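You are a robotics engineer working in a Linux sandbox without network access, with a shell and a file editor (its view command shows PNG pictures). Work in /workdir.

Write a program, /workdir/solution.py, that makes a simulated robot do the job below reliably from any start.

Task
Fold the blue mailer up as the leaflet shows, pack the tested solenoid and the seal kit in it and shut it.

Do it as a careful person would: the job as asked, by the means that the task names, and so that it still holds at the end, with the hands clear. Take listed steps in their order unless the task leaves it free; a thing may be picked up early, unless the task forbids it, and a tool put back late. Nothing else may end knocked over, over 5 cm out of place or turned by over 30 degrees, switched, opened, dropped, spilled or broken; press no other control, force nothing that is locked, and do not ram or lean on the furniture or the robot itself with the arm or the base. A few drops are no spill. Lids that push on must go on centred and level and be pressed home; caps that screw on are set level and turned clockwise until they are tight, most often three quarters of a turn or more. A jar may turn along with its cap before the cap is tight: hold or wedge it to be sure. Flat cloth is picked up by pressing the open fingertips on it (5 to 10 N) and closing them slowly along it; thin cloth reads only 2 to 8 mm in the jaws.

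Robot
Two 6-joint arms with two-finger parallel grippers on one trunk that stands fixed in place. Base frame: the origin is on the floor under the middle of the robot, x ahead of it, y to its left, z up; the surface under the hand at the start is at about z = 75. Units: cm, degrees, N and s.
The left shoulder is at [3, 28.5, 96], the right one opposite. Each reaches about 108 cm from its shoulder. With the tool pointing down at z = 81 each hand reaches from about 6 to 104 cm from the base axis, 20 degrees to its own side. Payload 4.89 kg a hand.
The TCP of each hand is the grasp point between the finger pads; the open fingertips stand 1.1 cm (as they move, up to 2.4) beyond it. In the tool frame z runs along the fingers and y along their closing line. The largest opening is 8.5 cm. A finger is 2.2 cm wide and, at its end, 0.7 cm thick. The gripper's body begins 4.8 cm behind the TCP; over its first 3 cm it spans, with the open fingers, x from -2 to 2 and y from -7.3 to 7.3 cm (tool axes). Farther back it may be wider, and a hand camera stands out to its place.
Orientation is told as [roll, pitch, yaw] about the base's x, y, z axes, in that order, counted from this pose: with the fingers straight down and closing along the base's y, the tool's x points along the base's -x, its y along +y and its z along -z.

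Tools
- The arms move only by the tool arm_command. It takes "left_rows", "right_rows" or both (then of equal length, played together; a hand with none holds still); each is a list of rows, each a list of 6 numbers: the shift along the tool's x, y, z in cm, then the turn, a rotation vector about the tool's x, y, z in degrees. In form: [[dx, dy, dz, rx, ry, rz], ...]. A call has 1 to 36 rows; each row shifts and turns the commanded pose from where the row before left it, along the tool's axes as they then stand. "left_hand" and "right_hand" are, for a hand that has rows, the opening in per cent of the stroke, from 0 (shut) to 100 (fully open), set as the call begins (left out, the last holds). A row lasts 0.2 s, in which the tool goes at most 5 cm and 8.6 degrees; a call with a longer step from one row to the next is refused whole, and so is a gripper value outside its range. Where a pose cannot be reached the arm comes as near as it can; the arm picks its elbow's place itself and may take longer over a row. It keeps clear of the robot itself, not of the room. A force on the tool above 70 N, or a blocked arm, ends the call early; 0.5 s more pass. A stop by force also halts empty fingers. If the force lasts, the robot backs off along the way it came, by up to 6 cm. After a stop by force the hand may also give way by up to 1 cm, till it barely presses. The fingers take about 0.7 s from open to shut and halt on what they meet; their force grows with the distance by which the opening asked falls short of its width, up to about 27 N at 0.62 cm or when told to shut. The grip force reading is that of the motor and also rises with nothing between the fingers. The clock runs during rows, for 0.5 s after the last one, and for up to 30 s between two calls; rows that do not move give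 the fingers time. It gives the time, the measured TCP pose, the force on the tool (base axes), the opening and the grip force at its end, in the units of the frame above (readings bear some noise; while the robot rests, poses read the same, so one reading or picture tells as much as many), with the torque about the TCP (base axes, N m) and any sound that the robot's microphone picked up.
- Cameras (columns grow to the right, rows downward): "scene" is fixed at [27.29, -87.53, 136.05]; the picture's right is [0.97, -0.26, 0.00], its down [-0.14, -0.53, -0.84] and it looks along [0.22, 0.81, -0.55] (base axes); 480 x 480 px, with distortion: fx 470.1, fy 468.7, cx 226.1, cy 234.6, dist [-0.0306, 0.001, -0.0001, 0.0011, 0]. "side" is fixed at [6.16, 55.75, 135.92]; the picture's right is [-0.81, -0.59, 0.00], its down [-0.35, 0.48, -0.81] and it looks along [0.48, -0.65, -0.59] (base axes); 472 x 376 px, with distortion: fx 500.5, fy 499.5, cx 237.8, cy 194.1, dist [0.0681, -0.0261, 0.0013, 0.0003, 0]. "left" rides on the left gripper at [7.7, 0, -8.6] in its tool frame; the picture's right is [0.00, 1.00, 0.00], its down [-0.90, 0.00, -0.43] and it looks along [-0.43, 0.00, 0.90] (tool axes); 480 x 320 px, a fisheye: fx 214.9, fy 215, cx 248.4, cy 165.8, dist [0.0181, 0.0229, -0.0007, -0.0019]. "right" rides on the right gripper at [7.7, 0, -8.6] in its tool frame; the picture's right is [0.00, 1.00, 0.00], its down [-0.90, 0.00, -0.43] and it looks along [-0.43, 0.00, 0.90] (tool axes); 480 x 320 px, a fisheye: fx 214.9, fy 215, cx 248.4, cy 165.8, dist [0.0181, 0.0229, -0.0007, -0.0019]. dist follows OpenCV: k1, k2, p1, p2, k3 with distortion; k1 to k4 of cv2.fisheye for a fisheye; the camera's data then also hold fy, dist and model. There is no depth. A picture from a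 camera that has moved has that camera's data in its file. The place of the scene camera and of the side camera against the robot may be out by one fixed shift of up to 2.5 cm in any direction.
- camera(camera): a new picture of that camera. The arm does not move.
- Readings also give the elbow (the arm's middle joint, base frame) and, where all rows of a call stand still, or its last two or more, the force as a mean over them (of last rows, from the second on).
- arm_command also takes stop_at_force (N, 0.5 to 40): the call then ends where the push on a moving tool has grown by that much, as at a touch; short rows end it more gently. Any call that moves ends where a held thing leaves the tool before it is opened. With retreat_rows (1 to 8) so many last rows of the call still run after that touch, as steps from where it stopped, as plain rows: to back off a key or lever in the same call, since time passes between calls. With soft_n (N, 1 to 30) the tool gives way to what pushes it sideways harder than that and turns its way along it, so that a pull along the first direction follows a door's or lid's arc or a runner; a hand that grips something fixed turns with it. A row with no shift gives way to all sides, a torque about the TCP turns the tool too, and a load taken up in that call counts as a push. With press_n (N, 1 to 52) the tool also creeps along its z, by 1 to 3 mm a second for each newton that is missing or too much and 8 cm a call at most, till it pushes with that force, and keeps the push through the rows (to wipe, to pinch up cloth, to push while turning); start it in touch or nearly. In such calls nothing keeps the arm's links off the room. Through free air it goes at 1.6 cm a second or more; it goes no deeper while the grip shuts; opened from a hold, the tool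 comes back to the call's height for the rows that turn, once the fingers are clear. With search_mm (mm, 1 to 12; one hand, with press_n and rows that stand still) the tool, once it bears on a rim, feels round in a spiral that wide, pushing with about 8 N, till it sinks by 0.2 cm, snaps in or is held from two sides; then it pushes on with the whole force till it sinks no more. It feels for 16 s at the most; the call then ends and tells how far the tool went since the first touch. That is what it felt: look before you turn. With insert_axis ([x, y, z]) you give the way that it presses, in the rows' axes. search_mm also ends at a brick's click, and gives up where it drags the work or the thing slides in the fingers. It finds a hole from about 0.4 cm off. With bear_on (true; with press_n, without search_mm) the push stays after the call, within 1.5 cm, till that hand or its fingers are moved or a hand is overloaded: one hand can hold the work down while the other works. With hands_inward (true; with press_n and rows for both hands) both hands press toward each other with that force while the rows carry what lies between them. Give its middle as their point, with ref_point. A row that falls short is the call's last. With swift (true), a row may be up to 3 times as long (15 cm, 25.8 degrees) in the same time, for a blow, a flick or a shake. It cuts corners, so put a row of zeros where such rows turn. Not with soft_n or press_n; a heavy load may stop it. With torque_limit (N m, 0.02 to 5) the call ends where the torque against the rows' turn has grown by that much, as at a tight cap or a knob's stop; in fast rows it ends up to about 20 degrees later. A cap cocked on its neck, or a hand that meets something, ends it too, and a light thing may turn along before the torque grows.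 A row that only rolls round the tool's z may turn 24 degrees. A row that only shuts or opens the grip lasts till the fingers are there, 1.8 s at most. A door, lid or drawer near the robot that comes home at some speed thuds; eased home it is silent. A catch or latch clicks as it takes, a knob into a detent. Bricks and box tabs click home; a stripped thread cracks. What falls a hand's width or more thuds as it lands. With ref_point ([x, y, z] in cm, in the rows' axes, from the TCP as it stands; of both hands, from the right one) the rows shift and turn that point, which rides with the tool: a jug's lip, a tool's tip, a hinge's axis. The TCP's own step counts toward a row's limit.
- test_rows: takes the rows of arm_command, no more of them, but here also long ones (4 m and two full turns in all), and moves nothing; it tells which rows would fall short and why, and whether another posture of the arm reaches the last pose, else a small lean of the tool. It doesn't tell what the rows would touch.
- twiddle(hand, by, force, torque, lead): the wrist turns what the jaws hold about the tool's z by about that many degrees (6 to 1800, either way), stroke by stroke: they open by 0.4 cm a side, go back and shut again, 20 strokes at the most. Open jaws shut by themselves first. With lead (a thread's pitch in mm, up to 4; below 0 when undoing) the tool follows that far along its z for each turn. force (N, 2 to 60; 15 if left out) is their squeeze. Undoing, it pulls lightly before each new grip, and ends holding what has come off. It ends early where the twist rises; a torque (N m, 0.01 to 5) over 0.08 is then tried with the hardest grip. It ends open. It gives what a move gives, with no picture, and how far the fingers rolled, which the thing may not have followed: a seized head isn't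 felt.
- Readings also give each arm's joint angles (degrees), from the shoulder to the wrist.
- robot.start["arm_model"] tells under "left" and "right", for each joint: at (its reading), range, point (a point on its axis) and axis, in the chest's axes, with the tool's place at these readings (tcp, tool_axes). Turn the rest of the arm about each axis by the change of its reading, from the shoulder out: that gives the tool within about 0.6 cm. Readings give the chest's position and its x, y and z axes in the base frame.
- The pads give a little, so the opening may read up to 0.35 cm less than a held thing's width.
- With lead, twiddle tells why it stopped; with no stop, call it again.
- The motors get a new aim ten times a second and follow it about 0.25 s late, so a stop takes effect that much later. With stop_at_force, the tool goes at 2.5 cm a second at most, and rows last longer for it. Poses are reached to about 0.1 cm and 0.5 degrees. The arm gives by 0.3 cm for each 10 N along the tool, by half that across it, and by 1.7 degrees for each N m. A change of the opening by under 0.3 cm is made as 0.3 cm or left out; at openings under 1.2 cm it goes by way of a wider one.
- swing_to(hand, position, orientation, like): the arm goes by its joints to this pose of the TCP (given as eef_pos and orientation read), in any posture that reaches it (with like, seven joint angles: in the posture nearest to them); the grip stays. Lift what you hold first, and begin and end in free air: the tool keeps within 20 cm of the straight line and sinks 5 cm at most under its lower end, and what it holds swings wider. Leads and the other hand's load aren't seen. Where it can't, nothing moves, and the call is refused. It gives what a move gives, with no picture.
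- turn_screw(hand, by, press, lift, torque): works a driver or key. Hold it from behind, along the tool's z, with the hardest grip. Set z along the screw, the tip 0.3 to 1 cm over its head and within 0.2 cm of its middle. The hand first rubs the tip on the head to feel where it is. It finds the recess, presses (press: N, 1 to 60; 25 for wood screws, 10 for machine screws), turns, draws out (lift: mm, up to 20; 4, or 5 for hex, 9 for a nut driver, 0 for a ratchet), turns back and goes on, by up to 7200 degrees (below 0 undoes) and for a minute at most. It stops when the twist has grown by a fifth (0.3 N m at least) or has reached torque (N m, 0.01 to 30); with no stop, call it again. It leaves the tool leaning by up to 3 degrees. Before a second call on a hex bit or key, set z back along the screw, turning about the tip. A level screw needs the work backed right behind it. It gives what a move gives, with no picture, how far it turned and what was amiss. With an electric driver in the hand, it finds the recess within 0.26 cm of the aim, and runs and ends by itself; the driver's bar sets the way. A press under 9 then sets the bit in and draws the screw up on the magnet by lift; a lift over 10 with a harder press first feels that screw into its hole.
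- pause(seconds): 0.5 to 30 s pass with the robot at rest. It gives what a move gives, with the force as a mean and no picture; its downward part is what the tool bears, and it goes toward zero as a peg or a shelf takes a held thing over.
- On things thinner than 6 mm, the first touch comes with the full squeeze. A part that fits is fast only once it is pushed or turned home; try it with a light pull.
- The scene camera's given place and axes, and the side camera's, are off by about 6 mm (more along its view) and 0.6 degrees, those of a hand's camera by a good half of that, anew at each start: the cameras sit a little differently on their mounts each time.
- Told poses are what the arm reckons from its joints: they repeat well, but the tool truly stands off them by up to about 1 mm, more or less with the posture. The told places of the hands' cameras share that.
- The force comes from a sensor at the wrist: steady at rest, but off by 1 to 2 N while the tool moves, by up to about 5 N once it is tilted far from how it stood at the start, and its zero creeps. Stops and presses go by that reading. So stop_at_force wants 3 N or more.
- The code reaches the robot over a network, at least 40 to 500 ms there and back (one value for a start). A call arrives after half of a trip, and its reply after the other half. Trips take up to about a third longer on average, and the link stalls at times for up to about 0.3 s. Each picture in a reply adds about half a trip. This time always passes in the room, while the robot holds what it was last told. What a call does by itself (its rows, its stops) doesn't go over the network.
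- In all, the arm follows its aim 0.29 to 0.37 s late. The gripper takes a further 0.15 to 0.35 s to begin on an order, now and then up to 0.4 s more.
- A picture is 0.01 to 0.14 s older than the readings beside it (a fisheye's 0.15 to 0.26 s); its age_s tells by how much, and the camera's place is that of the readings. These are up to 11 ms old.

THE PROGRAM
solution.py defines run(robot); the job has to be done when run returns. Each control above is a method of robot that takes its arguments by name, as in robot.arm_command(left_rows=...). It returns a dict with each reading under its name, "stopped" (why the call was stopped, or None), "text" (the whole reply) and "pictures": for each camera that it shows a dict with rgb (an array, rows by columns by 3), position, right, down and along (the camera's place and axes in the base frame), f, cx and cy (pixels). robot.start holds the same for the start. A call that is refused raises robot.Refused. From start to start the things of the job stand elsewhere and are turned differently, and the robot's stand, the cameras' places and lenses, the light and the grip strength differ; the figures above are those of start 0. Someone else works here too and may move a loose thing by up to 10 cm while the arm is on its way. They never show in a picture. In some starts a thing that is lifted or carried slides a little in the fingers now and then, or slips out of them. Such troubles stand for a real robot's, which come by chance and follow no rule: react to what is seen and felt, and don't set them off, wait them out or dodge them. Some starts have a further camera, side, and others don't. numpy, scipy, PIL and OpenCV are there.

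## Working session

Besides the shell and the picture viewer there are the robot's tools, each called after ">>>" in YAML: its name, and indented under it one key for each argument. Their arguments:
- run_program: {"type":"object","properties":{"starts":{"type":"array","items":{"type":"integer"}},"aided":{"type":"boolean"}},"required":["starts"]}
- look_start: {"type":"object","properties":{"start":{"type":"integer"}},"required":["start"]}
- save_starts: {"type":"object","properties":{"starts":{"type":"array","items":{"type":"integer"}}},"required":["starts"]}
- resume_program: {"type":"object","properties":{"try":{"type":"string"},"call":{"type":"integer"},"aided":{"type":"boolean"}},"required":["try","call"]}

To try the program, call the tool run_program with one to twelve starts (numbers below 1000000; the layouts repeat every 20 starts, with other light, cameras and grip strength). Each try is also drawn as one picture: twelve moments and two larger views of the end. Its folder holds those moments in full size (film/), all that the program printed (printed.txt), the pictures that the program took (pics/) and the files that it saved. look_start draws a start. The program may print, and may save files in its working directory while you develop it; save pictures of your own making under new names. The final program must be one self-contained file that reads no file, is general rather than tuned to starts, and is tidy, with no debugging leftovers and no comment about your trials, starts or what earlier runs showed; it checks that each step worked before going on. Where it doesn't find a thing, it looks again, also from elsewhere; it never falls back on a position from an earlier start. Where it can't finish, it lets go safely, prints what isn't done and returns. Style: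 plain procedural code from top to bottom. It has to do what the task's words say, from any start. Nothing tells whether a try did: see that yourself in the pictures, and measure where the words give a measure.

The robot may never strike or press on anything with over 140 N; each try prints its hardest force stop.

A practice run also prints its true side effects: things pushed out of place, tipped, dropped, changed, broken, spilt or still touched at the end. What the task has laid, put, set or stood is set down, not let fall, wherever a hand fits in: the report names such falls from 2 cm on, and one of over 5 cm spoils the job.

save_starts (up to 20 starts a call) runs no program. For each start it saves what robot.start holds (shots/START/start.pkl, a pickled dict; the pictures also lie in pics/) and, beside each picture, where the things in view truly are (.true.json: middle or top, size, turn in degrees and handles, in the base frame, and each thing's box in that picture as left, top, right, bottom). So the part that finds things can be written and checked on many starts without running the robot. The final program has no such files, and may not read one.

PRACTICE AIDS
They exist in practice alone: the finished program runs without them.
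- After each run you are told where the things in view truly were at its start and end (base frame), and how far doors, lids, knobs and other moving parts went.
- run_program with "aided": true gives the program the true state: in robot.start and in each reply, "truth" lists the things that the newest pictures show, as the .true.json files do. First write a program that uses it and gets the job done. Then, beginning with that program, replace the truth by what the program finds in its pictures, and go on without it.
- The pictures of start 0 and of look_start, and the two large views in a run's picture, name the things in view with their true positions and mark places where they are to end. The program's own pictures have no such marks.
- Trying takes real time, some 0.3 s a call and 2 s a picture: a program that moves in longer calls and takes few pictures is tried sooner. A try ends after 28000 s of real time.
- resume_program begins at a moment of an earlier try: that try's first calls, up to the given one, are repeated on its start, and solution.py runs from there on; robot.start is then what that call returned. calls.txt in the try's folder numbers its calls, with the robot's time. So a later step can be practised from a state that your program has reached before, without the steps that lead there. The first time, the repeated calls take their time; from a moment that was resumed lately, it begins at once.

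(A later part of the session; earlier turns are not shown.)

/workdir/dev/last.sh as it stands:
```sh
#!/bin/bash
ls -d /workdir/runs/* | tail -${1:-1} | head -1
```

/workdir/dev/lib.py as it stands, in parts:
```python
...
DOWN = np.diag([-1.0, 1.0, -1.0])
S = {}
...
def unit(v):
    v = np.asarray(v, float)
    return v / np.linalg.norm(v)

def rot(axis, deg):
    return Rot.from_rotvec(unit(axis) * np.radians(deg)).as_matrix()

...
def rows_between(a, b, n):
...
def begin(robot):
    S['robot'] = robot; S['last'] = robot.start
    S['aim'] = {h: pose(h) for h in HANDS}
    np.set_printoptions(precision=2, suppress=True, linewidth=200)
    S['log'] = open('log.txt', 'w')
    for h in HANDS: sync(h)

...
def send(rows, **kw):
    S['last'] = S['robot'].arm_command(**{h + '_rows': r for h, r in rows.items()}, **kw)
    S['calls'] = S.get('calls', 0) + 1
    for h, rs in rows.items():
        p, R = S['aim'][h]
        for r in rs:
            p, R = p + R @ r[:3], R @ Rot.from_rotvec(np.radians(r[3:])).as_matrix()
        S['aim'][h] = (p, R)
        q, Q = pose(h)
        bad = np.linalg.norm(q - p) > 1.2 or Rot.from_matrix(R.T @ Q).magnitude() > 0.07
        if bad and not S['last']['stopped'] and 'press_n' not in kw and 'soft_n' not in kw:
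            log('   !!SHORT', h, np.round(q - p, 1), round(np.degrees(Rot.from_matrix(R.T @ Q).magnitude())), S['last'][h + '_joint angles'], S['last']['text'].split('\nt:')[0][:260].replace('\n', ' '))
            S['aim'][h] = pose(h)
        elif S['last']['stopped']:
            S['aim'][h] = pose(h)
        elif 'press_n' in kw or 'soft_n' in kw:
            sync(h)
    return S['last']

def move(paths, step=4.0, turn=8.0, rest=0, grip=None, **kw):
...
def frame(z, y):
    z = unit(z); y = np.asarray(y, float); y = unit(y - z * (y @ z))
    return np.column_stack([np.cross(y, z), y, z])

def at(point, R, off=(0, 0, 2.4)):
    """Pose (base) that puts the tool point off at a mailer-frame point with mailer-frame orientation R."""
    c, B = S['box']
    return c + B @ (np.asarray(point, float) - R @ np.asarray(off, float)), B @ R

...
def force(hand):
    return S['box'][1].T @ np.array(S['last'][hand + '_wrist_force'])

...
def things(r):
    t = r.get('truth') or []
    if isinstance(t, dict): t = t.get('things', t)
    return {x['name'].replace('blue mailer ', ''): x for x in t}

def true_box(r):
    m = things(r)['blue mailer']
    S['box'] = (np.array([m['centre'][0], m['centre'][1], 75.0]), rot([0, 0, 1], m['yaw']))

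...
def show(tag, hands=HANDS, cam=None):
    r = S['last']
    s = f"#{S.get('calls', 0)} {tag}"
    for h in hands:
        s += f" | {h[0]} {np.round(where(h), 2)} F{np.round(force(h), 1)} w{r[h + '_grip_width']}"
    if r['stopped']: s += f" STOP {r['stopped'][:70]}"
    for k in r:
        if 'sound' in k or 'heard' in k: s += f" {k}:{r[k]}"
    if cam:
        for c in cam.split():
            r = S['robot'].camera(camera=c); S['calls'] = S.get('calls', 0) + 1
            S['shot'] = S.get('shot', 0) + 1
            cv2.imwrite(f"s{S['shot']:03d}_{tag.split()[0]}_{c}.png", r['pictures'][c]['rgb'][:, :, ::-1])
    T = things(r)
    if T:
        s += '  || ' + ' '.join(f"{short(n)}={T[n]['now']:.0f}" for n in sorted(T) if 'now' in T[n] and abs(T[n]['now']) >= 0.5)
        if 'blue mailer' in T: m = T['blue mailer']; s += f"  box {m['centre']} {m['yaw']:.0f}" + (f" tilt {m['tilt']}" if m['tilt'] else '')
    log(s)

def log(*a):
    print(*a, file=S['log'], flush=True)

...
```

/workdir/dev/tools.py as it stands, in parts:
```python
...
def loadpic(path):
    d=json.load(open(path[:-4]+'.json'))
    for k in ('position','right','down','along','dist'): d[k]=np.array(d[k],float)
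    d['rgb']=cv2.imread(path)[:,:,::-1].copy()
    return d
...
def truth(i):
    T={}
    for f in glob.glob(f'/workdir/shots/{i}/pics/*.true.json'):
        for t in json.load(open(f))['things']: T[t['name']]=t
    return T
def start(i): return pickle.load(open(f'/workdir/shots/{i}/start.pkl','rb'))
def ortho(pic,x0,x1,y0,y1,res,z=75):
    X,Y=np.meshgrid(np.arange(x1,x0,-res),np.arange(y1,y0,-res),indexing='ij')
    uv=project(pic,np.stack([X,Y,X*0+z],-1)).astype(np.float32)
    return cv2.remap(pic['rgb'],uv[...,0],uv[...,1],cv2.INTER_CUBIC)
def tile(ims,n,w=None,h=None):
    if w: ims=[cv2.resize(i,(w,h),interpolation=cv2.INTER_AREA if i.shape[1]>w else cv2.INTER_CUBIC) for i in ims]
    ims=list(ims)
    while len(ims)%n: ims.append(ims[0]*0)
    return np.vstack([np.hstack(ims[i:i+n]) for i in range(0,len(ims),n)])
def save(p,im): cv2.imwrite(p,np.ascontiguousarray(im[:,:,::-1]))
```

```bash
cd /workdir && d=$(dev/last.sh); cat $d/log.txt | cut -c1-420
```

```text
#4 hold | l [-20.34  -0.9   26.27] F[0.1 0.1 0. ] w8.53 | r [ 0.95  6.66 -0.21] F[ 9.6 -6.2 28.4] w8.55  ||   box [53.3, -4.3, 75.1] -94
#5 left | l [ -3.01 -12.99  10.08] F[-0.6 -0.6  0.6] w0.0 | r [ 0.94  6.67 -0.21] F[ 8.7 -4.3 28.2] w8.55  ||   box [53.3, -4.3, 75.1] -94
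t: 11.7
left_eef_pos: [40.52, 0.32, 87.26]
left_orientation: [-0.1, -24.9, -93.9]
left_wrist_force: [-0.6, 0.6, 0.6]
left_moment: [-0.08, -0.06, 0.03]
left_grip_width: 0.0
left_finger_force: 32.1
left_joint angles: [25.3, 13.6, 0.0, 125.8, 148.9, 66.9, -66.6]
left_elbow: [14.71, 37.1, 137.3]
right_eef_pos: [59.69, -7.37, 76.76]
right_orientation: [0.0, -34.9, 85.8]
right_wrist_force: [-4.9, -8.4, 28.2]
right_still pressing with: 30
right_moment: [-0.4, -0.08, -0.21]
right_grip_width: 8.55
right_finger_force: 2.3
right_joint angles: [7.9, 38.1, 0.0, 112.9, 159.3, 55.9, -75.4]
right_elbow: [31.92, -37.72, 129.39]
left joints allow a turn about the tool's z of: [100.0, -240.0]
chest position: [-0.04, 0.01, 96.01]
chest axes: [[1.0, 0.0, 0.0006], [0.0, 1.0, 0.0001], [-0.0006, -0.0001, 1.0]]
floor -0.03731711010706817 [ -3.   -12.93   0.02]
edge [ -3.02 -12.     0.07] 6.345835534221706
push 8.050268875822718 6.045835534221706
push 11.310132968614075 5.904773708358232
#13 30 | l [ -2.62 -12.31   3.  ] F[-2.1 -9.3  0.3] w0.0  || FW=25  box [53.5, -4.2, 75.1] -94
#14 top | l [ -2.57 -10.08   5.06] F[ 0.6 -0.8  0.2] w0.0  || FW=11  box [53.5, -4.2, 75.1] -94
#15 released | l [ -2.54 -12.34   5.82] F[-0.   0.2  1. ] w0.0  || FW=11  box [53.5, -4.2, 75.1] -94
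#15 flipped | l [ -2.54 -12.34   5.82] F[-0.   0.2  1. ] w0.0 | r [ 0.79  6.77 -0.21] F[ 6.8 -3.4 30.1] w8.61  || FW=11  box [53.5, -4.2, 75.1] -94
#18 at90 | l [-2.91 -6.74  4.1 ] F[ 0.1 -0.4  0.8] w0.0  || FW=8  box [53.6, -4.1, 75.1] -94
#19 back | l [ -2.88 -10.25   1.73] F[-0.3 -0.8  2.2] w0.0  || FW=6  box [53.6, -4.1, 75.1] -94
#20 at120 | l [-2.95 -4.54  3.85] F[ 0.4 -0.3  0.6] w0.0  || FW=8  box [53.6, -4.1, 75.1] -94
#21 back | l [-2.91 -9.37  2.87] F[-0.6 -0.8  1.5] w0.0  || FW=8  box [53.6, -4.1, 75.1] -94
#22 at140 | l [-2.93 -3.36  3.  ] F[ 0.2 -0.3  1.1] w0.0  || FW=8  box [53.6, -4.1, 75.1] -94
#23 back | l [-2.86 -8.63  3.41] F[-0.3 -0.7  0.7] w0.0  || FW=8  box [53.6, -4.1, 75.1] -94
#24 at155 | l [-3.   -2.66  2.03] F[-0.3 -0.6  0.2] w0.0  || FW=8  box [53.6, -4.1, 75.1] -94
#25 back | l [-2.92 -8.02  3.8 ] F[ 0.  -0.5  0.5] w0.0  || FW=8  box [53.6, -4.1, 75.1] -94
#26 at165 | l [-2.97 -2.42  1.3 ] F[ 0.1 -0.8  0.8] w0.0  || FW=8  box [53.6, -4.1, 75.1] -94
#27 back | l [-2.92 -7.58  3.93] F[ 0.4 -0.6  0.8] w0.0  || FW=8  box [53.6, -4.1, 75.1] -94
#28 at172 | l [-2.96 -2.27  0.8 ] F[ 0.1 -0.3  0.3] w0.0  || FW=8  box [53.6, -4.1, 75.1] -94
#29 back | l [-2.94 -7.26  4.  ] F[-0.4 -0.5  1.5] w0.0  || FW=8  box [53.6, -4.1, 75.1] -94
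#30 at177 | l [-2.98 -2.26  0.42] F[0.6 0.  0.7] w0.0  || FW=8  box [53.6, -4.1, 75.1] -94
#31 back | l [-2.91 -7.07  4.04] F[-0.5 -0.7  1.2] w0.0  || FW=8  box [53.6, -4.1, 75.1] -94
#31 end | l [-2.91 -7.07  4.04] F[-0.5 -0.7  1.2] w0.0 | r [ 0.66  6.83 -0.21] F[ 5.7 -3.6 32. ] w8.61  || FW=8  box [53.6, -4.1, 75.1] -94
```

```bash
cd /workdir && python3 - <<'E'
import sys; sys.path.insert(0,'dev')
from tools import *
ims=[]
for i in (14,0,3):
    p=loadpic(glob.glob(f'shots/{i}/pics/*scene.png')[0])
    o=ortho(p,15,105,-70,60,0.3).copy()
    o=np.clip(o*1.5,0,255).astype(np.uint8)
    for x in range(20,105,10):
        r=int((105-x)/0.3); cv2.line(o,(0,r),(12,r),(255,255,0),1); cv2.putText(o,str(x),(14,r+4),0,.35,(255,255,0),1)
    for y in range(-60,60,20):
        c=int((60-y)/0.3); cv2.line(o,(c,290),(c,300),(255,255,0),1); cv2.putText(o,str(y),(c-8,286),0,.35,(255,255,0),1)
    ims.append(o)
save('v/a.png',tile(ims,3))
for i in range(20):
    T=truth(i); m=T['blue mailer']
    print(i,m['centre'][:2],m['yaw'],'sol',T.get('tested solenoid',{}).get('centre'),'kit',T.get('seal kit',{}).get('centre'),'spring',T.get('blue spring',{}).get('centre'), 'side' in start(i)['pictures'])
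E
```

```text
0 [42.8, -8.4] -82.0 sol [38.9, 21.1, 76.2] kit [40.5, -40.0, 75.9] spring [41.0, -55.1, 76.7] True
1 [59.9, 8.7] -64.0 sol [50.1, 40.1, 76.2] kit [54.6, -19.8, 75.9] spring [51.0, -35.1, 76.7] True
2 [42.0, 6.9] -91.0 sol [53.3, 23.4, 76.2] kit [46.3, -26.9, 75.9] spring [36.0, -40.1, 76.7] True
3 [65.9, 3.9] -140.0 sol [52.8, 23.9, 76.2] kit [53.2, -21.0, 75.9] spring [56.0, -40.1, 76.7] True
4 [63.1, 1.3] -111.0 sol [51.1, 36.8, 76.2] kit [74.8, -27.4, 75.9] spring [56.0, -40.1, 76.7] True
5 [55.3, 3.8] -128.0 sol [60.0, 29.4, 76.2] kit [60.3, -28.2, 75.9] spring None True
6 [56.8, 2.4] 23.0 sol [47.4, 38.1, 76.2] kit [73.4, -15.5, 75.9] spring [46.0, -40.1, 76.7] True
7 [44.4, -5.0] -93.0 sol [46.8, 24.2, 76.2] kit [63.7, -37.6, 75.9] spring [41.0, -50.1, 76.7] True
8 [43.7, -3.7] -97.0 sol [63.5, 21.4, 76.2] kit [53.6, -26.7, 75.9] spring [41.0, -45.1, 76.7] True
9 [52.1, 13.4] -81.0 sol [64.6, 39.6, 76.2] kit [57.9, -23.3, 75.9] spring None True
10 [64.1, 8.3] -157.0 sol [62.1, 34.4, 76.2] kit [63.5, -27.5, 75.9] spring None True
11 [41.7, 7.2] -72.0 sol [42.5, 29.4, 76.2] kit [40.3, -23.7, 75.9] spring [36.0, -40.1, 76.7] True
12 [53.0, 2.7] -81.0 sol [42.3, 24.8, 76.2] kit [47.6, -20.3, 75.9] spring None True
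13 [59.3, 7.0] -75.0 sol [75.2, 30.2, 76.2] kit [64.9, -25.6, 75.9] spring [56.0, -35.1, 76.7] True
14 [53.2, -4.6] -94.0 sol [44.4, 29.2, 76.2] kit [63.7, -27.4, 75.9] spring [46.0, -45.1, 76.7] True
15 [63.0, -4.9] -113.0 sol [54.5, 20.7, 76.2] kit [73.2, -34.0, 75.9] spring None True
16 [52.5, 1.9] -31.0 sol [47.0, 35.4, 76.2] kit [47.2, -20.0, 75.9] spring [46.0, -40.1, 76.7] True
17 [56.6, -12.9] 68.0 sol [43.9, 19.9, 76.2] kit [33.1, -44.6, 75.9] spring None True
18 [65.7, 8.3] -55.0 sol [68.0, 36.2, 76.2] kit [59.3, -15.0, 75.9] spring [56.0, -35.1, 76.7] True
19 [49.1, -4.4] 146.0 sol [52.2, 22.4, 76.2] kit [41.4, -38.7, 75.9] spring None True
```

View /workdir/v/a.png

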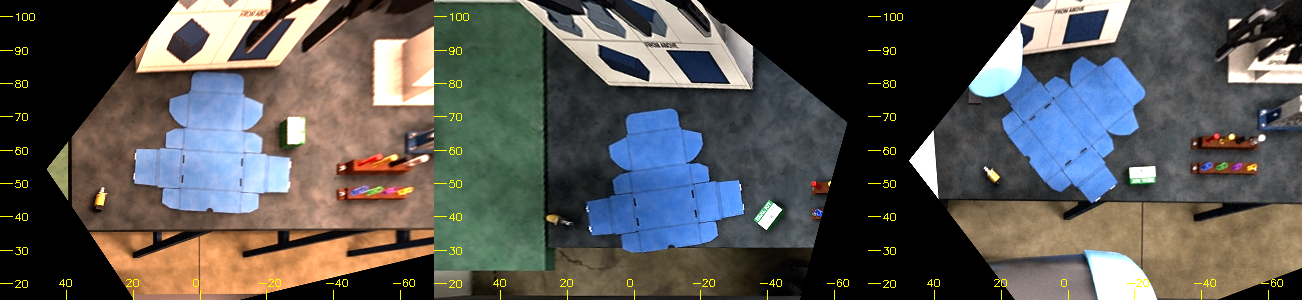

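```bash
cd /workdir && cat > dev/stages.py <<'E'

U, V, Z = np.eye(3)
SIDE = {'left': -1, 'right': 1}
OTHER = {'left': 'right', 'right': 'left'}

def axes(camera, to_u=0.0, to_v=0.0):
    """Tool axes: fingers down, the camera on that side, the wrist leaning over by these angles."""
    R = frame(-Z, np.cross(-Z, camera))
    up = unit([np.tan(np.radians(to_u)), np.tan(np.radians(to_v)), 1.0])
    axis = np.cross(Z, up)
    return R if np.linalg.norm(axis) < 1e-9 else rot(axis, np.degrees(np.arccos(up[2]))) @ R

def reach(width):
    return np.sqrt(5.7 ** 2 - (width / 2 - 0.53) ** 2) - 3.27

def corner(R, direction, width=0.0):
    d = R.T @ direction
    return np.array([1.1 * np.sign(np.round(d[0], 3)), (width / 2 + 0.43) * np.sign(np.round(d[1], 3)), reach(width)])

def percent(width):
    return float(np.clip(width / 8.52 * 100, 0, 100))

def go(hand, point, R, off=(0, 0, 2.4), width=None, **kw):
    return move({hand: [at(point, R, off)]}, grip=None if width is None else {hand: percent(width)}, **kw)

def rise(hand, z, **kw):
    p, R = S['aim'][hand]
    return move({hand: [(np.array([p[0], p[1], max(p[2], S['box'][0][2] + z)]), R)]}, **kw)

def shift(hand, d, **kw):
    p, R = S['aim'][hand]
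    return move({hand: [(p + S['box'][1] @ np.asarray(d, float), R)]}, **kw)

def park(hand):
    rise(hand, 16)
    move({hand: [(np.array([48, -38 * SIDE[hand], 102.0]), DOWN)]})

def bear(hand, push):
    zero = force(hand)[2]
    shift(hand, [0, 0, -1.5], step=0.15, stop_at_force=5)
    for _ in range(4):
        missing = push - (force(hand)[2] - zero)
        if abs(missing) < 0.15 * push: break
        shift(hand, [0, 0, -0.035 * missing], step=0.25, rest=2)

def hold(hand, point, R, width=8.52, push=30, height=12):
    off = corner(R, -Z, width)
    go(hand, [*point, height], R, off, width=width)
    go(hand, [*point, 0.8], R, off, rest=2)
    bear(hand, push)

def let_go(hand, height=12):
    shift(hand, [0, 0, 2.0], step=0.4, rest=1)
    rise(hand, height)

def swing(hinge, out, angle, radius, side=0.0, up=Z):
    a = np.radians(angle)
    return np.asarray(hinge, float) + radius * (np.cos(a) * out + np.sin(a) * up) + side * (np.cos(a) * up - np.sin(a) * out)

def behind(hinge, out, angle, radius, R, up=Z):
    """Pose of the shut fingertips against the outer face of a panel that stands at this angle."""
    d = R.T @ swing([0, 0, 0], out, angle + 90, 1, up=up)
    return at(swing(hinge, out, angle, radius, -(0.15 + 1.1 * abs(d[0]) + 0.43 * abs(d[1])), up), R)

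def span(a, b, by=4):
    return np.linspace(a, b, max(2, int(np.ceil(abs(b - a) / by)) + 1))

def drag(hand, centre, yaw):
    R = axes(-V)
    hold(hand, (0, 2), R, push=15); show('drag0', [hand])
    c, B = S['box']; p, Q = S['aim'][hand]
    c1, B1 = np.array([*centre, c[2]]), rot(Z, yaw)
    move({hand: [(c1 + B1 @ B.T @ (p - c), B1 @ B.T @ Q)]}, step=1.0, turn=3, rest=2)
    S['box'] = (c1, B1); show('drag1', [hand])
    let_go(hand)

def look():
    r = S['robot'].camera(camera='scene'); S['calls'] = S.get('calls', 0) + 1
    if 'blue mailer' in things(r): true_box(r)

def front_wall():
    hold('right', (4, 7.25), axes(U, 30, 0)); show('hold')
    R = axes(-V, -20, -20); h = np.array([-2.5, -5.65, 0.15])
    go('left', h + [0, -9, 12], R, width=0)
    go('left', h + [0, -9, -2.5], R); show('below', ['left'])
    move({'left': [behind(h, -V, -18, 5.2, R)]}, step=0.5, rest=1); show('under', ['left'])
    a0 = -18
    for a in (0, 30, 60, 90, 120, 145, 168):
        move({'left': [behind(h, -V, x, 5.2, axes(-V, -20, np.interp(x, [80, 130], [-20, 0]))) for x in span(a0, a)]}, rest=2); show('fw%d' % a); a0 = a
    move({'left': [behind(h, -V, x, 5.2, axes(-V, -20, np.interp(x, [80, 130], [-20, 0]))) for x in span(a0, 72, 8)]}, rest=2); show('back')
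    rise('left', 12); let_go('right'); show('done', cam='scene')
E
cat > dev/x5.py <<'E'
EDGE={53.2:35.3,42.0:25.3,42.8:30.3}
def run(robot):
    begin(robot); true_box(robot.start)
    edge=EDGE[S['box'][0][0]]
    park('left')
    drag('right',(edge+2.0+5.65,S['box'][0][1]),-90); look()
    front_wall()
E
cat dev/lib.py dev/stages.py dev/x5.py > solution.py
```

```text
(no output)
```

>>> run_program:
  starts: [2]
  aided: true

```text
start 2: the program ran to its end; ended at 51 s after 30 calls; force stops 0; side effects: none; picture: runs/015_start2/film.png
truly, at the start (base frame, cm): blue mailer middle [42.0, 6.9, 75.1], turned -91.0 degrees; tested solenoid middle [53.3, 23.4, 76.2], turned -97.0 degrees; blue mailer inside top [42.4, 6.9, 75.3], turned -91.0 degrees; seal kit middle [46.3, -26.9, 75.9], turned 48.0 degrees; red spool middle [43.5, -40.1, 77.6], turned -90.0 degrees; blue mailer left inner wall middle [42.5, 26.6, 75.1], turned to 0.0 degrees (shut 90.0, open 0.0); blue mailer left lid wing middle [59.9, 17.1, 75.1], turned to 0.0 degrees (shut 90.0, open 0.0); blue mailer left back ear middle [51.1, 18.2, 75.1], turned to 0.0 degrees (shut 90.0, open 0.0); blue mailer left wall top middle [42.4, 23.1, 75.1], turned to 0.0 degrees (shut 90.0, open 0.0); gold spool middle [43.5, -44.7, 77.5], turned -90.0 degrees; blue mailer right lid wing middle [59.5, -4.1, 75.1], turned to 0.0 degrees (shut 90.0, open 0.0); blue mailer left outer wall middle [42.3, 19.5, 75.1], turned to -0.0 degrees (shut 90.0, open 0.0); blue mailer right inner wall middle [41.6, -12.8, 75.1], turned to 0.0 degrees (shut 90.0, open 0.0); blue mailer right back ear middle [50.6, -4.8, 75.1], turned to 0.0 degrees (shut 90.0, open 0.0); black spool middle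 [43.5, -49.3, 77.4], turned -90.0 degrees; blue spring middle [36.0, -40.1, 76.7], turned -90.0 degrees
truly, at the end (base frame, cm): blue mailer middle [35.0, 7.1, 75.2], turned -91.0 degrees; tested solenoid middle [53.3, 23.4, 76.2], turned -97.0 degrees; blue mailer inside top [35.4, 7.1, 75.3], turned -91.0 degrees; seal kit middle [46.3, -26.9, 75.9], turned 48.0 degrees; blue mailer front wall middle [26.1, 7.2, 75.2], turned to 0.2 degrees (shut 90.0, open 0.0); blue mailer back wall middle [43.9, 7.0, 75.2], turned to -0.0 degrees (shut 90.0, open 0.0); blue mailer right back ear middle [43.6, -4.5, 75.2], turned to 0.3 degrees (shut 90.0, open 0.0); blue mailer left front ear middle [26.3, 18.7, 75.2], turned to 0.3 degrees (shut 90.0, open 0.0); blue mailer lid middle [52.6, 6.9, 75.2], turned to 0.0 degrees (shut 90.0, open 0.0); blue mailer right outer wall middle [34.8, -5.5, 75.2], turned to 0.1 degrees (shut 90.0, open 0.0); blue mailer left outer wall middle [35.1, 19.7, 75.2], turned to 0.0 degrees (shut 90.0, open 0.0); blue mailer right lid wing middle [52.5, -3.7, 75.2], turned to 0.2 degrees (shut 90.0, open 0.0); blue mailer right wall top middle [34.8, -9.1, 75.2], turned to -0.0 degrees (shut 90.0, open 0.0); blue mailer right front ear middle [26.1, -4.3, 75.2], turned to 0.3 degrees (shut 90.0, open 0.0); blue mailer left wall top middle [35.2, 23.3, 75.2], turned to -0.0 degrees (shut 90.0, open 0.0); blue mailer left back ear middle [43.9, 18.5, 75.2], turned to 0.3 degrees (shut 90.0, open 0.0)
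truly, parts that move: blue mailer left inner wall turns from 90 (shut) to 0 (open) degrees: 0 at the start, 0 to 0 on the way, -0 at the end; blue mailer left lid wing turns from 90 (shut) to 0 (open) degrees: 0 at the start, 0 to 0.2 on the way, 0.2 at the end; blue mailer left back ear turns from 90 (shut) to 0 (open) degrees: 0 at the start, 0 to 0.3 on the way, 0.3 at the end; blue mailer left wall top turns from 90 (shut) to 0 (open) degrees: 0 at the start, 0 to 0 on the way, -0 at the end; blue mailer right lid wing turns from 90 (shut) to 0 (open) degrees: 0 at the start, 0 to 0.2 on the way, 0.2 at the end; blue mailer left outer wall turns from 90 (shut) to 0 (open) degrees: -0 at the start, -0 to -0 on the way, 0 at the end; blue mailer right inner wall turns from 90 (shut) to 0 (open) degrees: 0 at the start, 0 to 0 on the way, -0 at the end; blue mailer right back ear turns from 90 (shut) to 0 (open) degrees: 0 at the start, 0 to 0.3 on the way, 0.3 at the end
```

```bash
cd /workdir && d=$(dev/last.sh); cat $d/log.txt | cut -c1-420
```

```text
#7 drag0 | r [-0.05  1.98 -1.  ] F[ 1. -4. 14.] w8.55  ||   box [42.0, 6.9, 75.1] -91
#8 drag1 | r [-0.03  2.07 -1.26] F[1.  2.8 6.5] w8.73  ||   box [35.0, 7.1, 75.1] -91
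#15 hold | l [-31.12  12.43  24.64] F[-0.1  0.1  0. ] w8.53 | r [ 2.37  7.26 -0.33] F[ 1.6 -5.  26.5] w8.55  ||   box [35.0, 7.1, 75.1] -91
   !!SHORT left [ 0.1 -0.  14.6] 0 [41.9, -19.7, 0.0, 159.0, 166.5, 88.2, 41.4] t: 31.7 left_eef_pos: [19.69, 10.64, 89.34] left_orientation: [-19.9, -18.9, 2.4] left_wrist_force: [0.4, 0.9, -0.6] left_moment: [-0.12, 0.08, -0.09] left_grip_width: 0.0 left_finger_force: 35.1 left_joint angles: [41.9, -19.7, 0.0, 159.0, 166.5, 88.2, 41.4] 
#17 below | l [ -2.5  -14.59  12.2 ] F[-0.9  0.4 -0.6] w0.0  ||   box [35.0, 7.1, 75.1] -91
   !!SHORT left [-4.   0.1 13.9] 0 [41.7, -19.5, 0.0, 159.1, 166.8, 88.1, 41.2] t: 32.6 left_eef_pos: [19.77, 10.7, 89.26] left_orientation: [-19.9, -18.9, 2.4] left_wrist_force: [0.6, 0.3, -0.3] left_moment: [-0.05, 0.12, -0.07] left_grip_width: 0.0 left_finger_force: 34.3 left_joint angles: [41.7, -19.5, 0.0, 159.1, 166.8, 88.1, 41.2] l
#18 under | l [ -2.56 -14.51  12.12] F[-0.3  0.6 -0.3] w0.0  ||   box [35.0, 7.1, 75.1] -91
   !!SHORT left [-3.7  0.1 12.6] 0 [41.7, -19.5, 0.0, 159.1, 166.8, 88.1, 41.3] t: 33.5 left_eef_pos: [19.77, 10.7, 89.26] left_orientation: [-19.9, -18.9, 2.4] left_wrist_force: [0.2, 0.2, -0.1] left_moment: [-0.03, 0.08, -0.05] left_grip_width: 0.0 left_finger_force: 34.6 left_joint angles: [41.7, -19.5, 0.0, 159.1, 166.8, 88.1, 41.3] l
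#19 fw0 | l [ -2.56 -14.51  12.12] F[-0.2  0.2 -0.1] w0.0 | r [ 2.37  7.28 -0.33] F[ 1.7 -4.8 26.3] w8.55  ||   box [35.0, 7.1, 75.1] -91
   !!SHORT left [-3.8  0.1 10.3] 0 [41.7, -19.5, 0.0, 159.1, 166.8, 88.1, 41.3] t: 34.4 left_eef_pos: [19.77, 10.7, 89.26] left_orientation: [-19.9, -18.9, 2.4] left_wrist_force: [0.2, 0.7, -0.3] left_moment: [-0.09, 0.06, -0.07] left_grip_width: 0.0 left_finger_force: 34.6 left_joint angles: [41.7, -19.5, 0.0, 159.1, 166.8, 88.1, 41.3] l
#20 fw30 | l [ -2.56 -14.51  12.12] F[-0.7  0.2 -0.3] w0.0 | r [ 2.37  7.28 -0.33] F[ 1.5 -5.  26.3] w8.55  ||   box [35.0, 7.1, 75.1] -91
   !!SHORT left [-5.2  0.1  8.1] 0 [41.7, -19.5, 0.0, 159.1, 166.8, 88.1, 41.3] t: 35.4 left_eef_pos: [19.77, 10.7, 89.26] left_orientation: [-19.9, -18.9, 2.4] left_wrist_force: [0.4, 0.3, -0.3] left_moment: [-0.05, 0.09, -0.07] left_grip_width: 0.0 left_finger_force: 34.8 left_joint angles: [41.7, -19.5, 0.0, 159.1, 166.8, 88.1, 41.3] l
#21 fw60 | l [ -2.56 -14.51  12.12] F[-0.3  0.4 -0.3] w0.0 | r [ 2.37  7.28 -0.33] F[ 1.5 -4.7 26.2] w8.55  ||   box [35.0, 7.1, 75.1] -91
   !!SHORT left [-7.8  0.2  6.7] 4 [41.7, -19.5, 0.0, 159.1, 166.8, 88.1, 41.3] t: 36.3 left_eef_pos: [19.77, 10.7, 89.26] left_orientation: [-19.9, -18.9, 2.4] left_wrist_force: [0.4, 0.5, 0.0] left_moment: [-0.06, 0.11, -0.07] left_grip_width: 0.0 left_finger_force: 34.3 left_joint angles: [41.7, -19.5, 0.0, 159.1, 166.8, 88.1, 41.3] le
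#22 fw90 | l [ -2.56 -14.51  12.12] F[-0.5  0.4  0. ] w0.0 | r [ 2.37  7.28 -0.33] F[ 1.5 -4.8 26.3] w8.55  ||   box [35.0, 7.1, 75.1] -91
   !!SHORT left [-11.1   0.2   6.8] 15 [41.7, -19.5, 0.0, 159.1, 166.8, 88.1, 41.3] t: 37.2 left_eef_pos: [19.77, 10.7, 89.26] left_orientation: [-19.9, -18.9, 2.4] left_wrist_force: [0.3, 0.6, -0.3] left_moment: [-0.09, 0.08, -0.08] left_grip_width: 0.0 left_finger_force: 34.4 left_joint angles: [41.7, -19.5, 0.0, 159.1, 166.8, 88.1, 41.3] l
#23 fw120 | l [ -2.56 -14.51  12.12] F[-0.6  0.3 -0.3] w0.0 | r [ 2.37  7.28 -0.33] F[ 1.5 -4.8 26.3] w8.55  ||   box [35.0, 7.1, 75.1] -91
#24 fw145 | l [-2.42 -1.93  3.82] F[0.9 0.  0. ] w0.0 | r [ 2.37  7.28 -0.33] F[ 1.3 -4.4 26. ] w8.55  ||   box [35.0, 7.1, 75.1] -91
#25 fw168 | l [-2.39 -0.68  1.73] F[0.3 0.1 0.5] w0.0 | r [ 2.37  7.28 -0.33] F[ 1.7 -4.  26.3] w8.55  ||   box [35.0, 7.1, 75.1] -91
   !!SHORT left [ 1.2 -0.1  0.5] 2 [29.7, 7.9, 0.0, 158.8, 191.3, 81.5, 30.4] t: 46.2 left_eef_pos: [27.02, 10.44, 82.37] left_orientation: [-20.0, -17.0, 1.9] left_wrist_force: [0.7, 0.6, -0.2] left_moment: [-0.07, 0.12, -0.08] left_grip_width: 0.0 left_finger_force: 34.0 left_joint angles: [29.7, 7.9, 0.0, 158.8, 191.3, 81.5, 30.4] le
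#26 back | l [-2.41 -7.34  5.21] F[-0.6  0.7 -0.2] w0.0 | r [ 2.37  7.28 -0.33] F[ 1.5 -3.8 26. ] w8.55  ||   box [35.0, 7.1, 75.1] -91
#29 done | l [-2.45 -7.32  9.8 ] F[-0.4  0.2 -0.4] w0.0 | r [2.4  7.26 9.97] F[ 0.5 -0.3  0.3] w8.53  ||   box [35.0, 7.1, 75.2] -91
```

```bash
cd /workdir && cat > dev/x6.py <<'E'
def probe(hand, target):
    rows = rows_between(S['aim'][hand], target, 1)
    r = S['robot'].test_rows(**{hand+'_rows': rows})
    return r['text']
def run(robot):
    begin(robot); S['box']=(np.array([0,0,75.]),rot(Z,-90))
    park('right'); park('left')
    first=True
    for x in (21.5,):
      for cam,name in ((V,'far'),(-U,'left'),(U,'right'),(-V,'near')):
        for ln in (15,25,35):
            out=[]
            for y in (10,3,-4):
              for side in (0,-15):
                t=probe('left',at([-y,x,-2.5],axes(cam,side,-ln)))
                if first: log(t); first=False
                out.append(f'y{y}s{side}:'+t.replace('\n',' ')[:60])
            log(x,name,ln,*out,sep=' | ')
E
cat dev/lib.py dev/stages.py dev/x6.py > solution.py
```

```text
(no output)
```

>>> run_program:
  starts: [2]

```text
start 2: the program crashed; ended at 6 s after 10 calls; force stops 0; side effects: none; picture: runs/016_start2/film.png
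truly, at the start (base frame, cm): blue mailer middle [42.0, 6.9, 75.1], turned -91.0 degrees; tested solenoid middle [53.3, 23.4, 76.2], turned -97.0 degrees; blue mailer inside top [42.4, 6.9, 75.3], turned -91.0 degrees; seal kit middle [46.3, -26.9, 75.9], turned 48.0 degrees; red spool middle [43.5, -40.1, 77.6], turned -90.0 degrees; blue mailer left inner wall middle [42.5, 26.6, 75.1], turned to 0.0 degrees (shut 90.0, open 0.0); blue mailer left lid wing middle [59.9, 17.1, 75.1], turned to 0.0 degrees (shut 90.0, open 0.0); blue mailer left back ear middle [51.1, 18.2, 75.1], turned to 0.0 degrees (shut 90.0, open 0.0); blue mailer left wall top middle [42.4, 23.1, 75.1], turned to 0.0 degrees (shut 90.0, open 0.0); gold spool middle [43.5, -44.7, 77.5], turned -90.0 degrees; blue mailer right lid wing middle [59.5, -4.1, 75.1], turned to 0.0 degrees (shut 90.0, open 0.0); blue mailer left outer wall middle [42.3, 19.5, 75.1], turned to -0.0 degrees (shut 90.0, open 0.0); blue mailer right inner wall middle [41.6, -12.8, 75.1], turned to 0.0 degrees (shut 90.0, open 0.0); blue mailer right back ear middle [50.6, -4.8, 75.1], turned to 0.0 degrees (shut 90.0, open 0.0); black spool middle [43.5, -49.3, 77.4], turned -90.0 degrees; blue spring middle [36.0, -40.1, 76.7], turned -90.0 degrees
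truly, at the end (base frame, cm): blue mailer middle [42.0, 6.9, 75.1], turned -91.0 degrees; tested solenoid middle [53.3, 23.4, 76.2], turned -97.0 degrees; blue mailer inside top [42.4, 6.9, 75.3], turned -91.0 degrees; seal kit middle [46.3, -26.9, 75.9], turned 48.0 degrees; red spool middle [43.5, -40.1, 77.6], turned -90.0 degrees; gold spool middle [43.5, -44.7, 77.5], turned -90.0 degrees; black spool middle [43.5, -49.3, 77.4], turned -90.0 degrees; blue spring middle [36.0, -40.1, 76.7], turned -90.0 degrees; green spring middle [36.0, -44.7, 76.6], turned -90.0 degrees; silver spool middle [43.5, -53.9, 77.3], turned -90.0 degrees; blue mailer left inner wall middle [42.5, 26.6, 75.1], turned to 0.0 degrees (shut 90.0, open 0.0); purple spring middle [36.0, -49.3, 76.5], turned -90.0 degrees; blue mailer left wall top middle [42.4, 23.1, 75.1], turned to 0.0 degrees (shut 90.0, open 0.0); yellow spring middle [36.0, -53.9, 76.4], turned -90.0 degrees; blue mailer left outer wall middle [42.3, 19.5, 75.1], turned to -0.0 degrees (shut 90.0, open 0.0); blue mailer left back ear middle [51.1, 18.2, 75.1], turned to 0.0 degrees (shut 90.0, open 0.0)
truly, parts that move: blue mailer left inner wall turns from 90 (shut) to 0 (open) degrees: 0 at the start, 0 to 0 on the way, 0 at the end; blue mailer left lid wing turns from 90 (shut) to 0 (open) degrees: 0 at the start, 0 to 0 on the way, 0 at the end; blue mailer left back ear turns from 90 (shut) to 0 (open) degrees: 0 at the start, 0 to 0 on the way, 0 at the end; blue mailer left wall top turns from 90 (shut) to 0 (open) degrees: 0 at the start, 0 to 0 on the way, 0 at the end; blue mailer right lid wing turns from 90 (shut) to 0 (open) degrees: 0 at the start, 0 to 0 on the way, 0 at the end; blue mailer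 left outer wall turns from 90 (shut) to 0 (open) degrees: -0 at the start, -0 to -0 on the way, -0 at the end; blue mailer right inner wall turns from 90 (shut) to 0 (open) degrees: 0 at the start, 0 to 0 on the way, 0 at the end; blue mailer right back ear turns from 90 (shut) to 0 (open) degrees: 0 at the start, 0 to 0 on the way, 0 at the end
Traceback (most recent call last):
  File "solution.py", line 255, in run
    log(x,name,ln,*out,sep=' | ')
    ~~~^^^^^^^^^^^^^^^^^^^^^^^^^^
TypeError: log() got an unexpected keyword argument 'sep'
```

```bash
cd /workdir && d=$(dev/last.sh); cat $d/log.txt | cut -c1-520
```

```text
every row is in reach
```

```bash
cd /workdir && sed -i "s/log(x,name,ln,\*out,sep=' | ')/log(x,name,ln,' | '.join(out))/; s/\[:60\])/.replace('every row is in reach','OK')[:110])/" dev/x6.py && cat dev/lib.py dev/stages.py dev/x6.py > solution.py
```

```text
(no output)
```

>>> run_program:
  starts: [2]
  aided: true

```text
start 2: the program ran to its end; ended at 12 s after 76 calls; force stops 0; side effects: none; picture: runs/017_start2/film.png
truly, at the start (base frame, cm): blue mailer middle [42.0, 6.9, 75.1], turned -91.0 degrees; tested solenoid middle [53.3, 23.4, 76.2], turned -97.0 degrees; blue mailer inside top [42.4, 6.9, 75.3], turned -91.0 degrees; seal kit middle [46.3, -26.9, 75.9], turned 48.0 degrees; red spool middle [43.5, -40.1, 77.6], turned -90.0 degrees; blue mailer left inner wall middle [42.5, 26.6, 75.1], turned to 0.0 degrees (shut 90.0, open 0.0); blue mailer left lid wing middle [59.9, 17.1, 75.1], turned to 0.0 degrees (shut 90.0, open 0.0); blue mailer left back ear middle [51.1, 18.2, 75.1], turned to 0.0 degrees (shut 90.0, open 0.0); blue mailer left wall top middle [42.4, 23.1, 75.1], turned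 to 0.0 degrees (shut 90.0, open 0.0); gold spool middle [43.5, -44.7, 77.5], turned -90.0 degrees; blue mailer right lid wing middle [59.5, -4.1, 75.1], turned to 0.0 degrees (shut 90.0, open 0.0); blue mailer left outer wall middle [42.3, 19.5, 75.1], turned to -0.0 degrees (shut 90.0, open 0.0); blue mailer right inner wall middle [41.6, -12.8, 75.1], turned to 0.0 degrees (shut 90.0, open 0.0); blue mailer right back ear middle [50.6, -4.8, 75.1], turned to 0.0 degrees (shut 90.0, open 0.0); black spool middle [43.5, -49.3, 77.4], turned -90.0 degrees; blue spring middle [36.0, -40.1, 76.7], turned -90.0 degrees
truly, at the end (base frame, cm): blue mailer middle [42.0, 6.9, 75.1], turned -91.0 degrees; tested solenoid middle [53.3, 23.4, 76.2], turned -97.0 degrees; blue mailer inside top [42.4, 6.9, 75.3], turned -91.0 degrees; seal kit middle [46.3, -26.9, 75.9], turned 48.0 degrees; red spool middle [43.5, -40.1, 77.6], turned -90.0 degrees; gold spool middle [43.5, -44.7, 77.5], turned -90.0 degrees; black spool middle [43.5, -49.3, 77.4], turned -90.0 degrees; blue spring middle [36.0, -40.1, 76.7], turned -90.0 degrees; green spring middle [36.0, -44.7, 76.6], turned -90.0 degrees; silver spool middle [43.5, -53.9, 77.3], turned -90.0 degrees; blue mailer left inner wall middle [42.5, 26.6, 75.1], turned to 0.0 degrees (shut 90.0, open 0.0); purple spring middle [36.0, -49.3, 76.5], turned -90.0 degrees; blue mailer left wall top middle [42.4, 23.1, 75.1], turned to 0.0 degrees (shut 90.0, open 0.0); yellow spring middle [36.0, -53.9, 76.4], turned -90.0 degrees; blue mailer left outer wall middle [42.3, 19.5, 75.1], turned to -0.0 degrees (shut 90.0, open 0.0); blue mailer left back ear middle [51.1, 18.2, 75.1], turned to 0.0 degrees (shut 90.0, open 0.0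)
truly, parts that move: blue mailer left inner wall turns from 90 (shut) to 0 (open) degrees: 0 at the start, 0 to 0 on the way, 0 at the end; blue mailer left lid wing turns from 90 (shut) to 0 (open) degrees: 0 at the start, 0 to 0 on the way, 0 at the end; blue mailer left back ear turns from 90 (shut) to 0 (open) degrees: 0 at the start, 0 to 0 on the way, 0 at the end; blue mailer left wall top turns from 90 (shut) to 0 (open) degrees: 0 at the start, 0 to 0 on the way, 0 at the end; blue mailer right lid wing turns from 90 (shut) to 0 (open) degrees: 0 at the start, 0 to 0 on the way, 0 at the end; blue mailer left outer wall turns from 90 (shut) to 0 (open) degrees: -0 at the start, -0 to -0 on the way, -0 at the end; blue mailer right inner wall turns from 90 (shut) to 0 (open) degrees: 0 at the start, 0 to 0 on the way, 0 at the end; blue mailer right back ear turns from 90 (shut) to 0 (open) degrees: 0 at the start, 0 to 0 on the way, 0 at the end
```

```bash
cd /workdir && d=$(dev/last.sh); cat $d/log.txt | sed 's/left row 1 //g; s/falls short by//g' | cut -c1-600
```

```text
every row is in reach
21.5 far 15 y10s0:OK | y10s-15:left hand would fall short: row 1 (row 1: the arm would meet the robot's body; short by 14.7 cm and 56.0 degre | y3s0:OK | y3s-15:OK | y-4s0:OK | y-4s-15:OK
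21.5 far 25 y10s0:left hand would fall short: row 1 (row 1: the arm would meet the robot's body; short by 0.5 cm and 2.0 degrees | y10s-15:left hand would fall short: row 1 (row 1: the arm would meet the robot's body; short by 16.5 cm and 63.0 degre | y3s0:left hand would fall short: row 1 (row 1: the arm would meet the robot's body; short by 0.5 cm and 2.0 degrees | y3s-15:left hand would fall short: row 1 (row 1: the arm would meet the robot's body; short by 1.3 cm and 5.0 degrees | y-4s0:left hand would fall short: row 1 (row 1: the arm would meet the robot's body; short by 0.6 cm and 2.0 d
21.5 far 35 y10s0:left hand would fall short: row 1 (row 1: the arm would meet the robot's body; short by 3.3 cm and 13.0 degree | y10s-15:left hand would fall short: row 1 (row 1: the arm would meet the robot's body; short by 16.9 cm and 64.0 degre | y3s0:left hand would fall short: row 1 (row 1: the arm would meet the robot's body; short by 3.6 cm and 13.0 degree | y3s-15:left hand would fall short: row 1 (row 1: the arm would meet the robot's body; short by 5.0 cm and 18.0 degree | y-4s0:left hand would fall short: row 1 (row 1: the arm would meet the robot's body; short by 4.0 cm and 13.0 
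21.5 left 15 y10s0:left hand would fall short: row 1 (row 1: the arm would meet the robot's body; short by 5.9 cm and 11.0 degree | y10s-15:left hand would fall short: row 1 (row 1: the arm would meet the robot's body; short by 13.0 cm and 26.0 degre | y3s0:left hand would fall short: row 1 (row 1: the arm would meet the robot's body; short by 6.5 cm and 11.0 degree | y3s-15:left hand would fall short: row 1 (row 1: the arm would meet the robot's body; short by 6.6 cm and 11.0 degree | y-4s0:left hand would fall short: row 1 (row 1: the arm would meet the robot's body; short by 7.1 cm and 12.0
21.5 left 25 y10s0:left hand would fall short: row 1 (row 1: the arm would meet the robot's body; short by 7.5 cm and 14.0 degree | y10s-15:left hand would fall short: row 1 (row 1: the arm would meet the robot's body; short by 17.0 cm and 33.0 degre | y3s0:left hand would fall short: row 1 (row 1: the arm would meet the robot's body; short by 8.2 cm and 14.0 degree | y3s-15:left hand would fall short: row 1 (row 1: the arm would meet the robot's body; short by 8.2 cm and 14.0 degree | y-4s0:left hand would fall short: row 1 (row 1: the arm would meet the robot's body; short by 8.9 cm and 15.0
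21.5 left 35 y10s0:left hand would fall short: row 1 (row 1: the arm would meet the robot's body; short by 8.7 cm and 17.0 degree | y10s-15:left hand would fall short: row 1 (row 1: the arm would meet the robot's body; short by 19.6 cm and 39.0 degre | y3s0:left hand would fall short: row 1 (row 1: the arm would meet the robot's body; short by 9.4 cm and 17.0 degree | y3s-15:left hand would fall short: row 1 (row 1: the arm would meet the robot's body; short by 9.4 cm and 17.0 degree | y-4s0:left hand would fall short: row 1 (row 1: the arm would meet the robot's body; short by 10.3 cm and 17.
21.5 right 15 y10s0:left hand would fall short: row 1 (row 1: the arm would meet the robot's body; short by 5.9 cm and 11.0 degree | y10s-15:left hand would fall short: row 1 (row 1: the arm would meet the robot's body; short by 13.0 cm and 26.0 degre | y3s0:left hand would fall short: row 1 (row 1: the arm would meet the robot's body; short by 6.5 cm and 11.0 degree | y3s-15:left hand would fall short: row 1 (row 1: the arm would meet the robot's body; short by 6.4 cm and 11.0 degree | y-4s0:left hand would fall short: row 1 (row 1: the arm would meet the robot's body; short by 7.1 cm and 12.
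21.5 right 25 y10s0:left hand would fall short: row 1 (row 1: the arm would meet the robot's body; short by 13.4 cm and 26.0 degre | y10s-15:left hand would fall short: row 1 (row 1: the arm would meet the robot's body; short by 18.4 cm and 36.0 degre | y3s0:left hand would fall short: row 1 (row 1: the arm would meet the robot's body; short by 8.2 cm and 14.0 degree | y3s-15:left hand would fall short: row 1 (row 1: the arm would meet the robot's body; short by 8.0 cm and 14.0 degree | y-4s0:left hand would fall short: row 1 (row 1: the arm would meet the robot's body; short by 8.9 cm and 15.
21.5 right 35 y10s0:left hand would fall short: row 1 (row 1: the arm would meet the robot's body; short by 21.4 cm and 43.0 degre | y10s-15:left hand would fall short: row 1 (row 1: the arm would meet the robot's body; short by 22.1 cm and 44.0 degre | y3s0:left hand would fall short: row 1 (row 1: the arm would meet the robot's body; short by 9.4 cm and 17.0 degree | y3s-15:left hand would fall short: row 1 (row 1: the arm would meet the robot's body; short by 20.9 cm and 38.0 degre | y-4s0:left hand would fall short: row 1 (row 1: the arm would meet the robot's body; short by 10.3 cm and 17
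21.5 near 15 y10s0:OK | y10s-15:left hand would fall short: row 1 (row 1: the arm would meet the robot's body; short by 12.7 cm and 5.0 degree | y3s0:OK | y3s-15:OK | y-4s0:OK | y-4s-15:OK
21.5 near 25 y10s0:left hand would fall short: row 1 (row 1: the arm would meet the robot's body; short by 2.4 cm and 1.0 degrees | y10s-15:left hand would fall short: row 1 (row 1: the arm would meet the robot's body; short by 17.8 cm and 10.0 degre | y3s0:left hand would fall short: row 1 (row 1: the arm would meet the robot's body; short by 2.5 cm and 1.0 degrees | y3s-15:left hand would fall short: row 1 (row 1: the arm would meet the robot's body; short by 3.2 cm and 2.0 degrees | y-4s0:left hand would fall short: row 1 (row 1: the arm would meet the robot's body; short by 2.8 cm and 1.0 
21.5 near 35 y10s0:left hand would fall short: row 1 (row 1: the arm would meet the robot's body; short by 16.1 cm and 11.0 degre | y10s-15:left hand would fall short: row 1 (row 1: the arm would meet the robot's body; short by 21.2 cm and 17.0 degre | y3s0:left hand would fall short: row 1 (row 1: the arm would meet the robot's body; short by 5.8 cm and 4.0 degrees | y3s-15:left hand would fall short: row 1 (row 1: the arm would meet the robot's body; short by 6.2 cm and 4.0 degrees | y-4s0:left hand would fall short: row 1 (row 1: the arm would meet the robot's body; short by 6.3 cm and 4.0 
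```

```bash
cd /workdir && python3 - <<'E'
s=open('dev/stages.py').read()
s=s.replace("""    hold(hand, (0, 2), R, push=15); show('drag0', [hand])
""","""    hold(hand, (0, 2), R, push=12); show('drag0', [hand])
""").replace("step=1.0, turn=3, rest=2)\n    S['box']","step=1.5, turn=4, rest=1, press_n=12)\n    S['box']")
s=s.replace("axes(-V, -20, -20)","axes(-V, -5, -20)").replace("axes(-V, -20, np.interp(x, [80, 130], [-20, 0]))","axes(-V, np.interp(x, [30, 130], [-5, -20]), np.interp(x, [80, 130], [-20, 0]))").replace("h + [0, -9, ","h + [0, -8.2, ")
open('dev/stages.py','w').write(s)
s=open('dev/lib.py').read()
s=s.replace(""", S['last']['text'].split('\\nt:')[0][:260].replace('\\n', ' '))""",")")
open('dev/lib.py','w').write(s)
E
cat > dev/x5.py <<'E'
EDGE={53.2:35.3,42.0:25.3,42.8:30.3}
def run(robot):
    begin(robot); true_box(robot.start)
    edge=EDGE[S['box'][0][0]]
    park('left')
    for _ in range(2):
        drag('right',(edge+2.5+5.65,0),-90); look()
    front_wall()
E
cat dev/lib.py dev/stages.py dev/x5.py > solution.py
```

```text
(no output)
```

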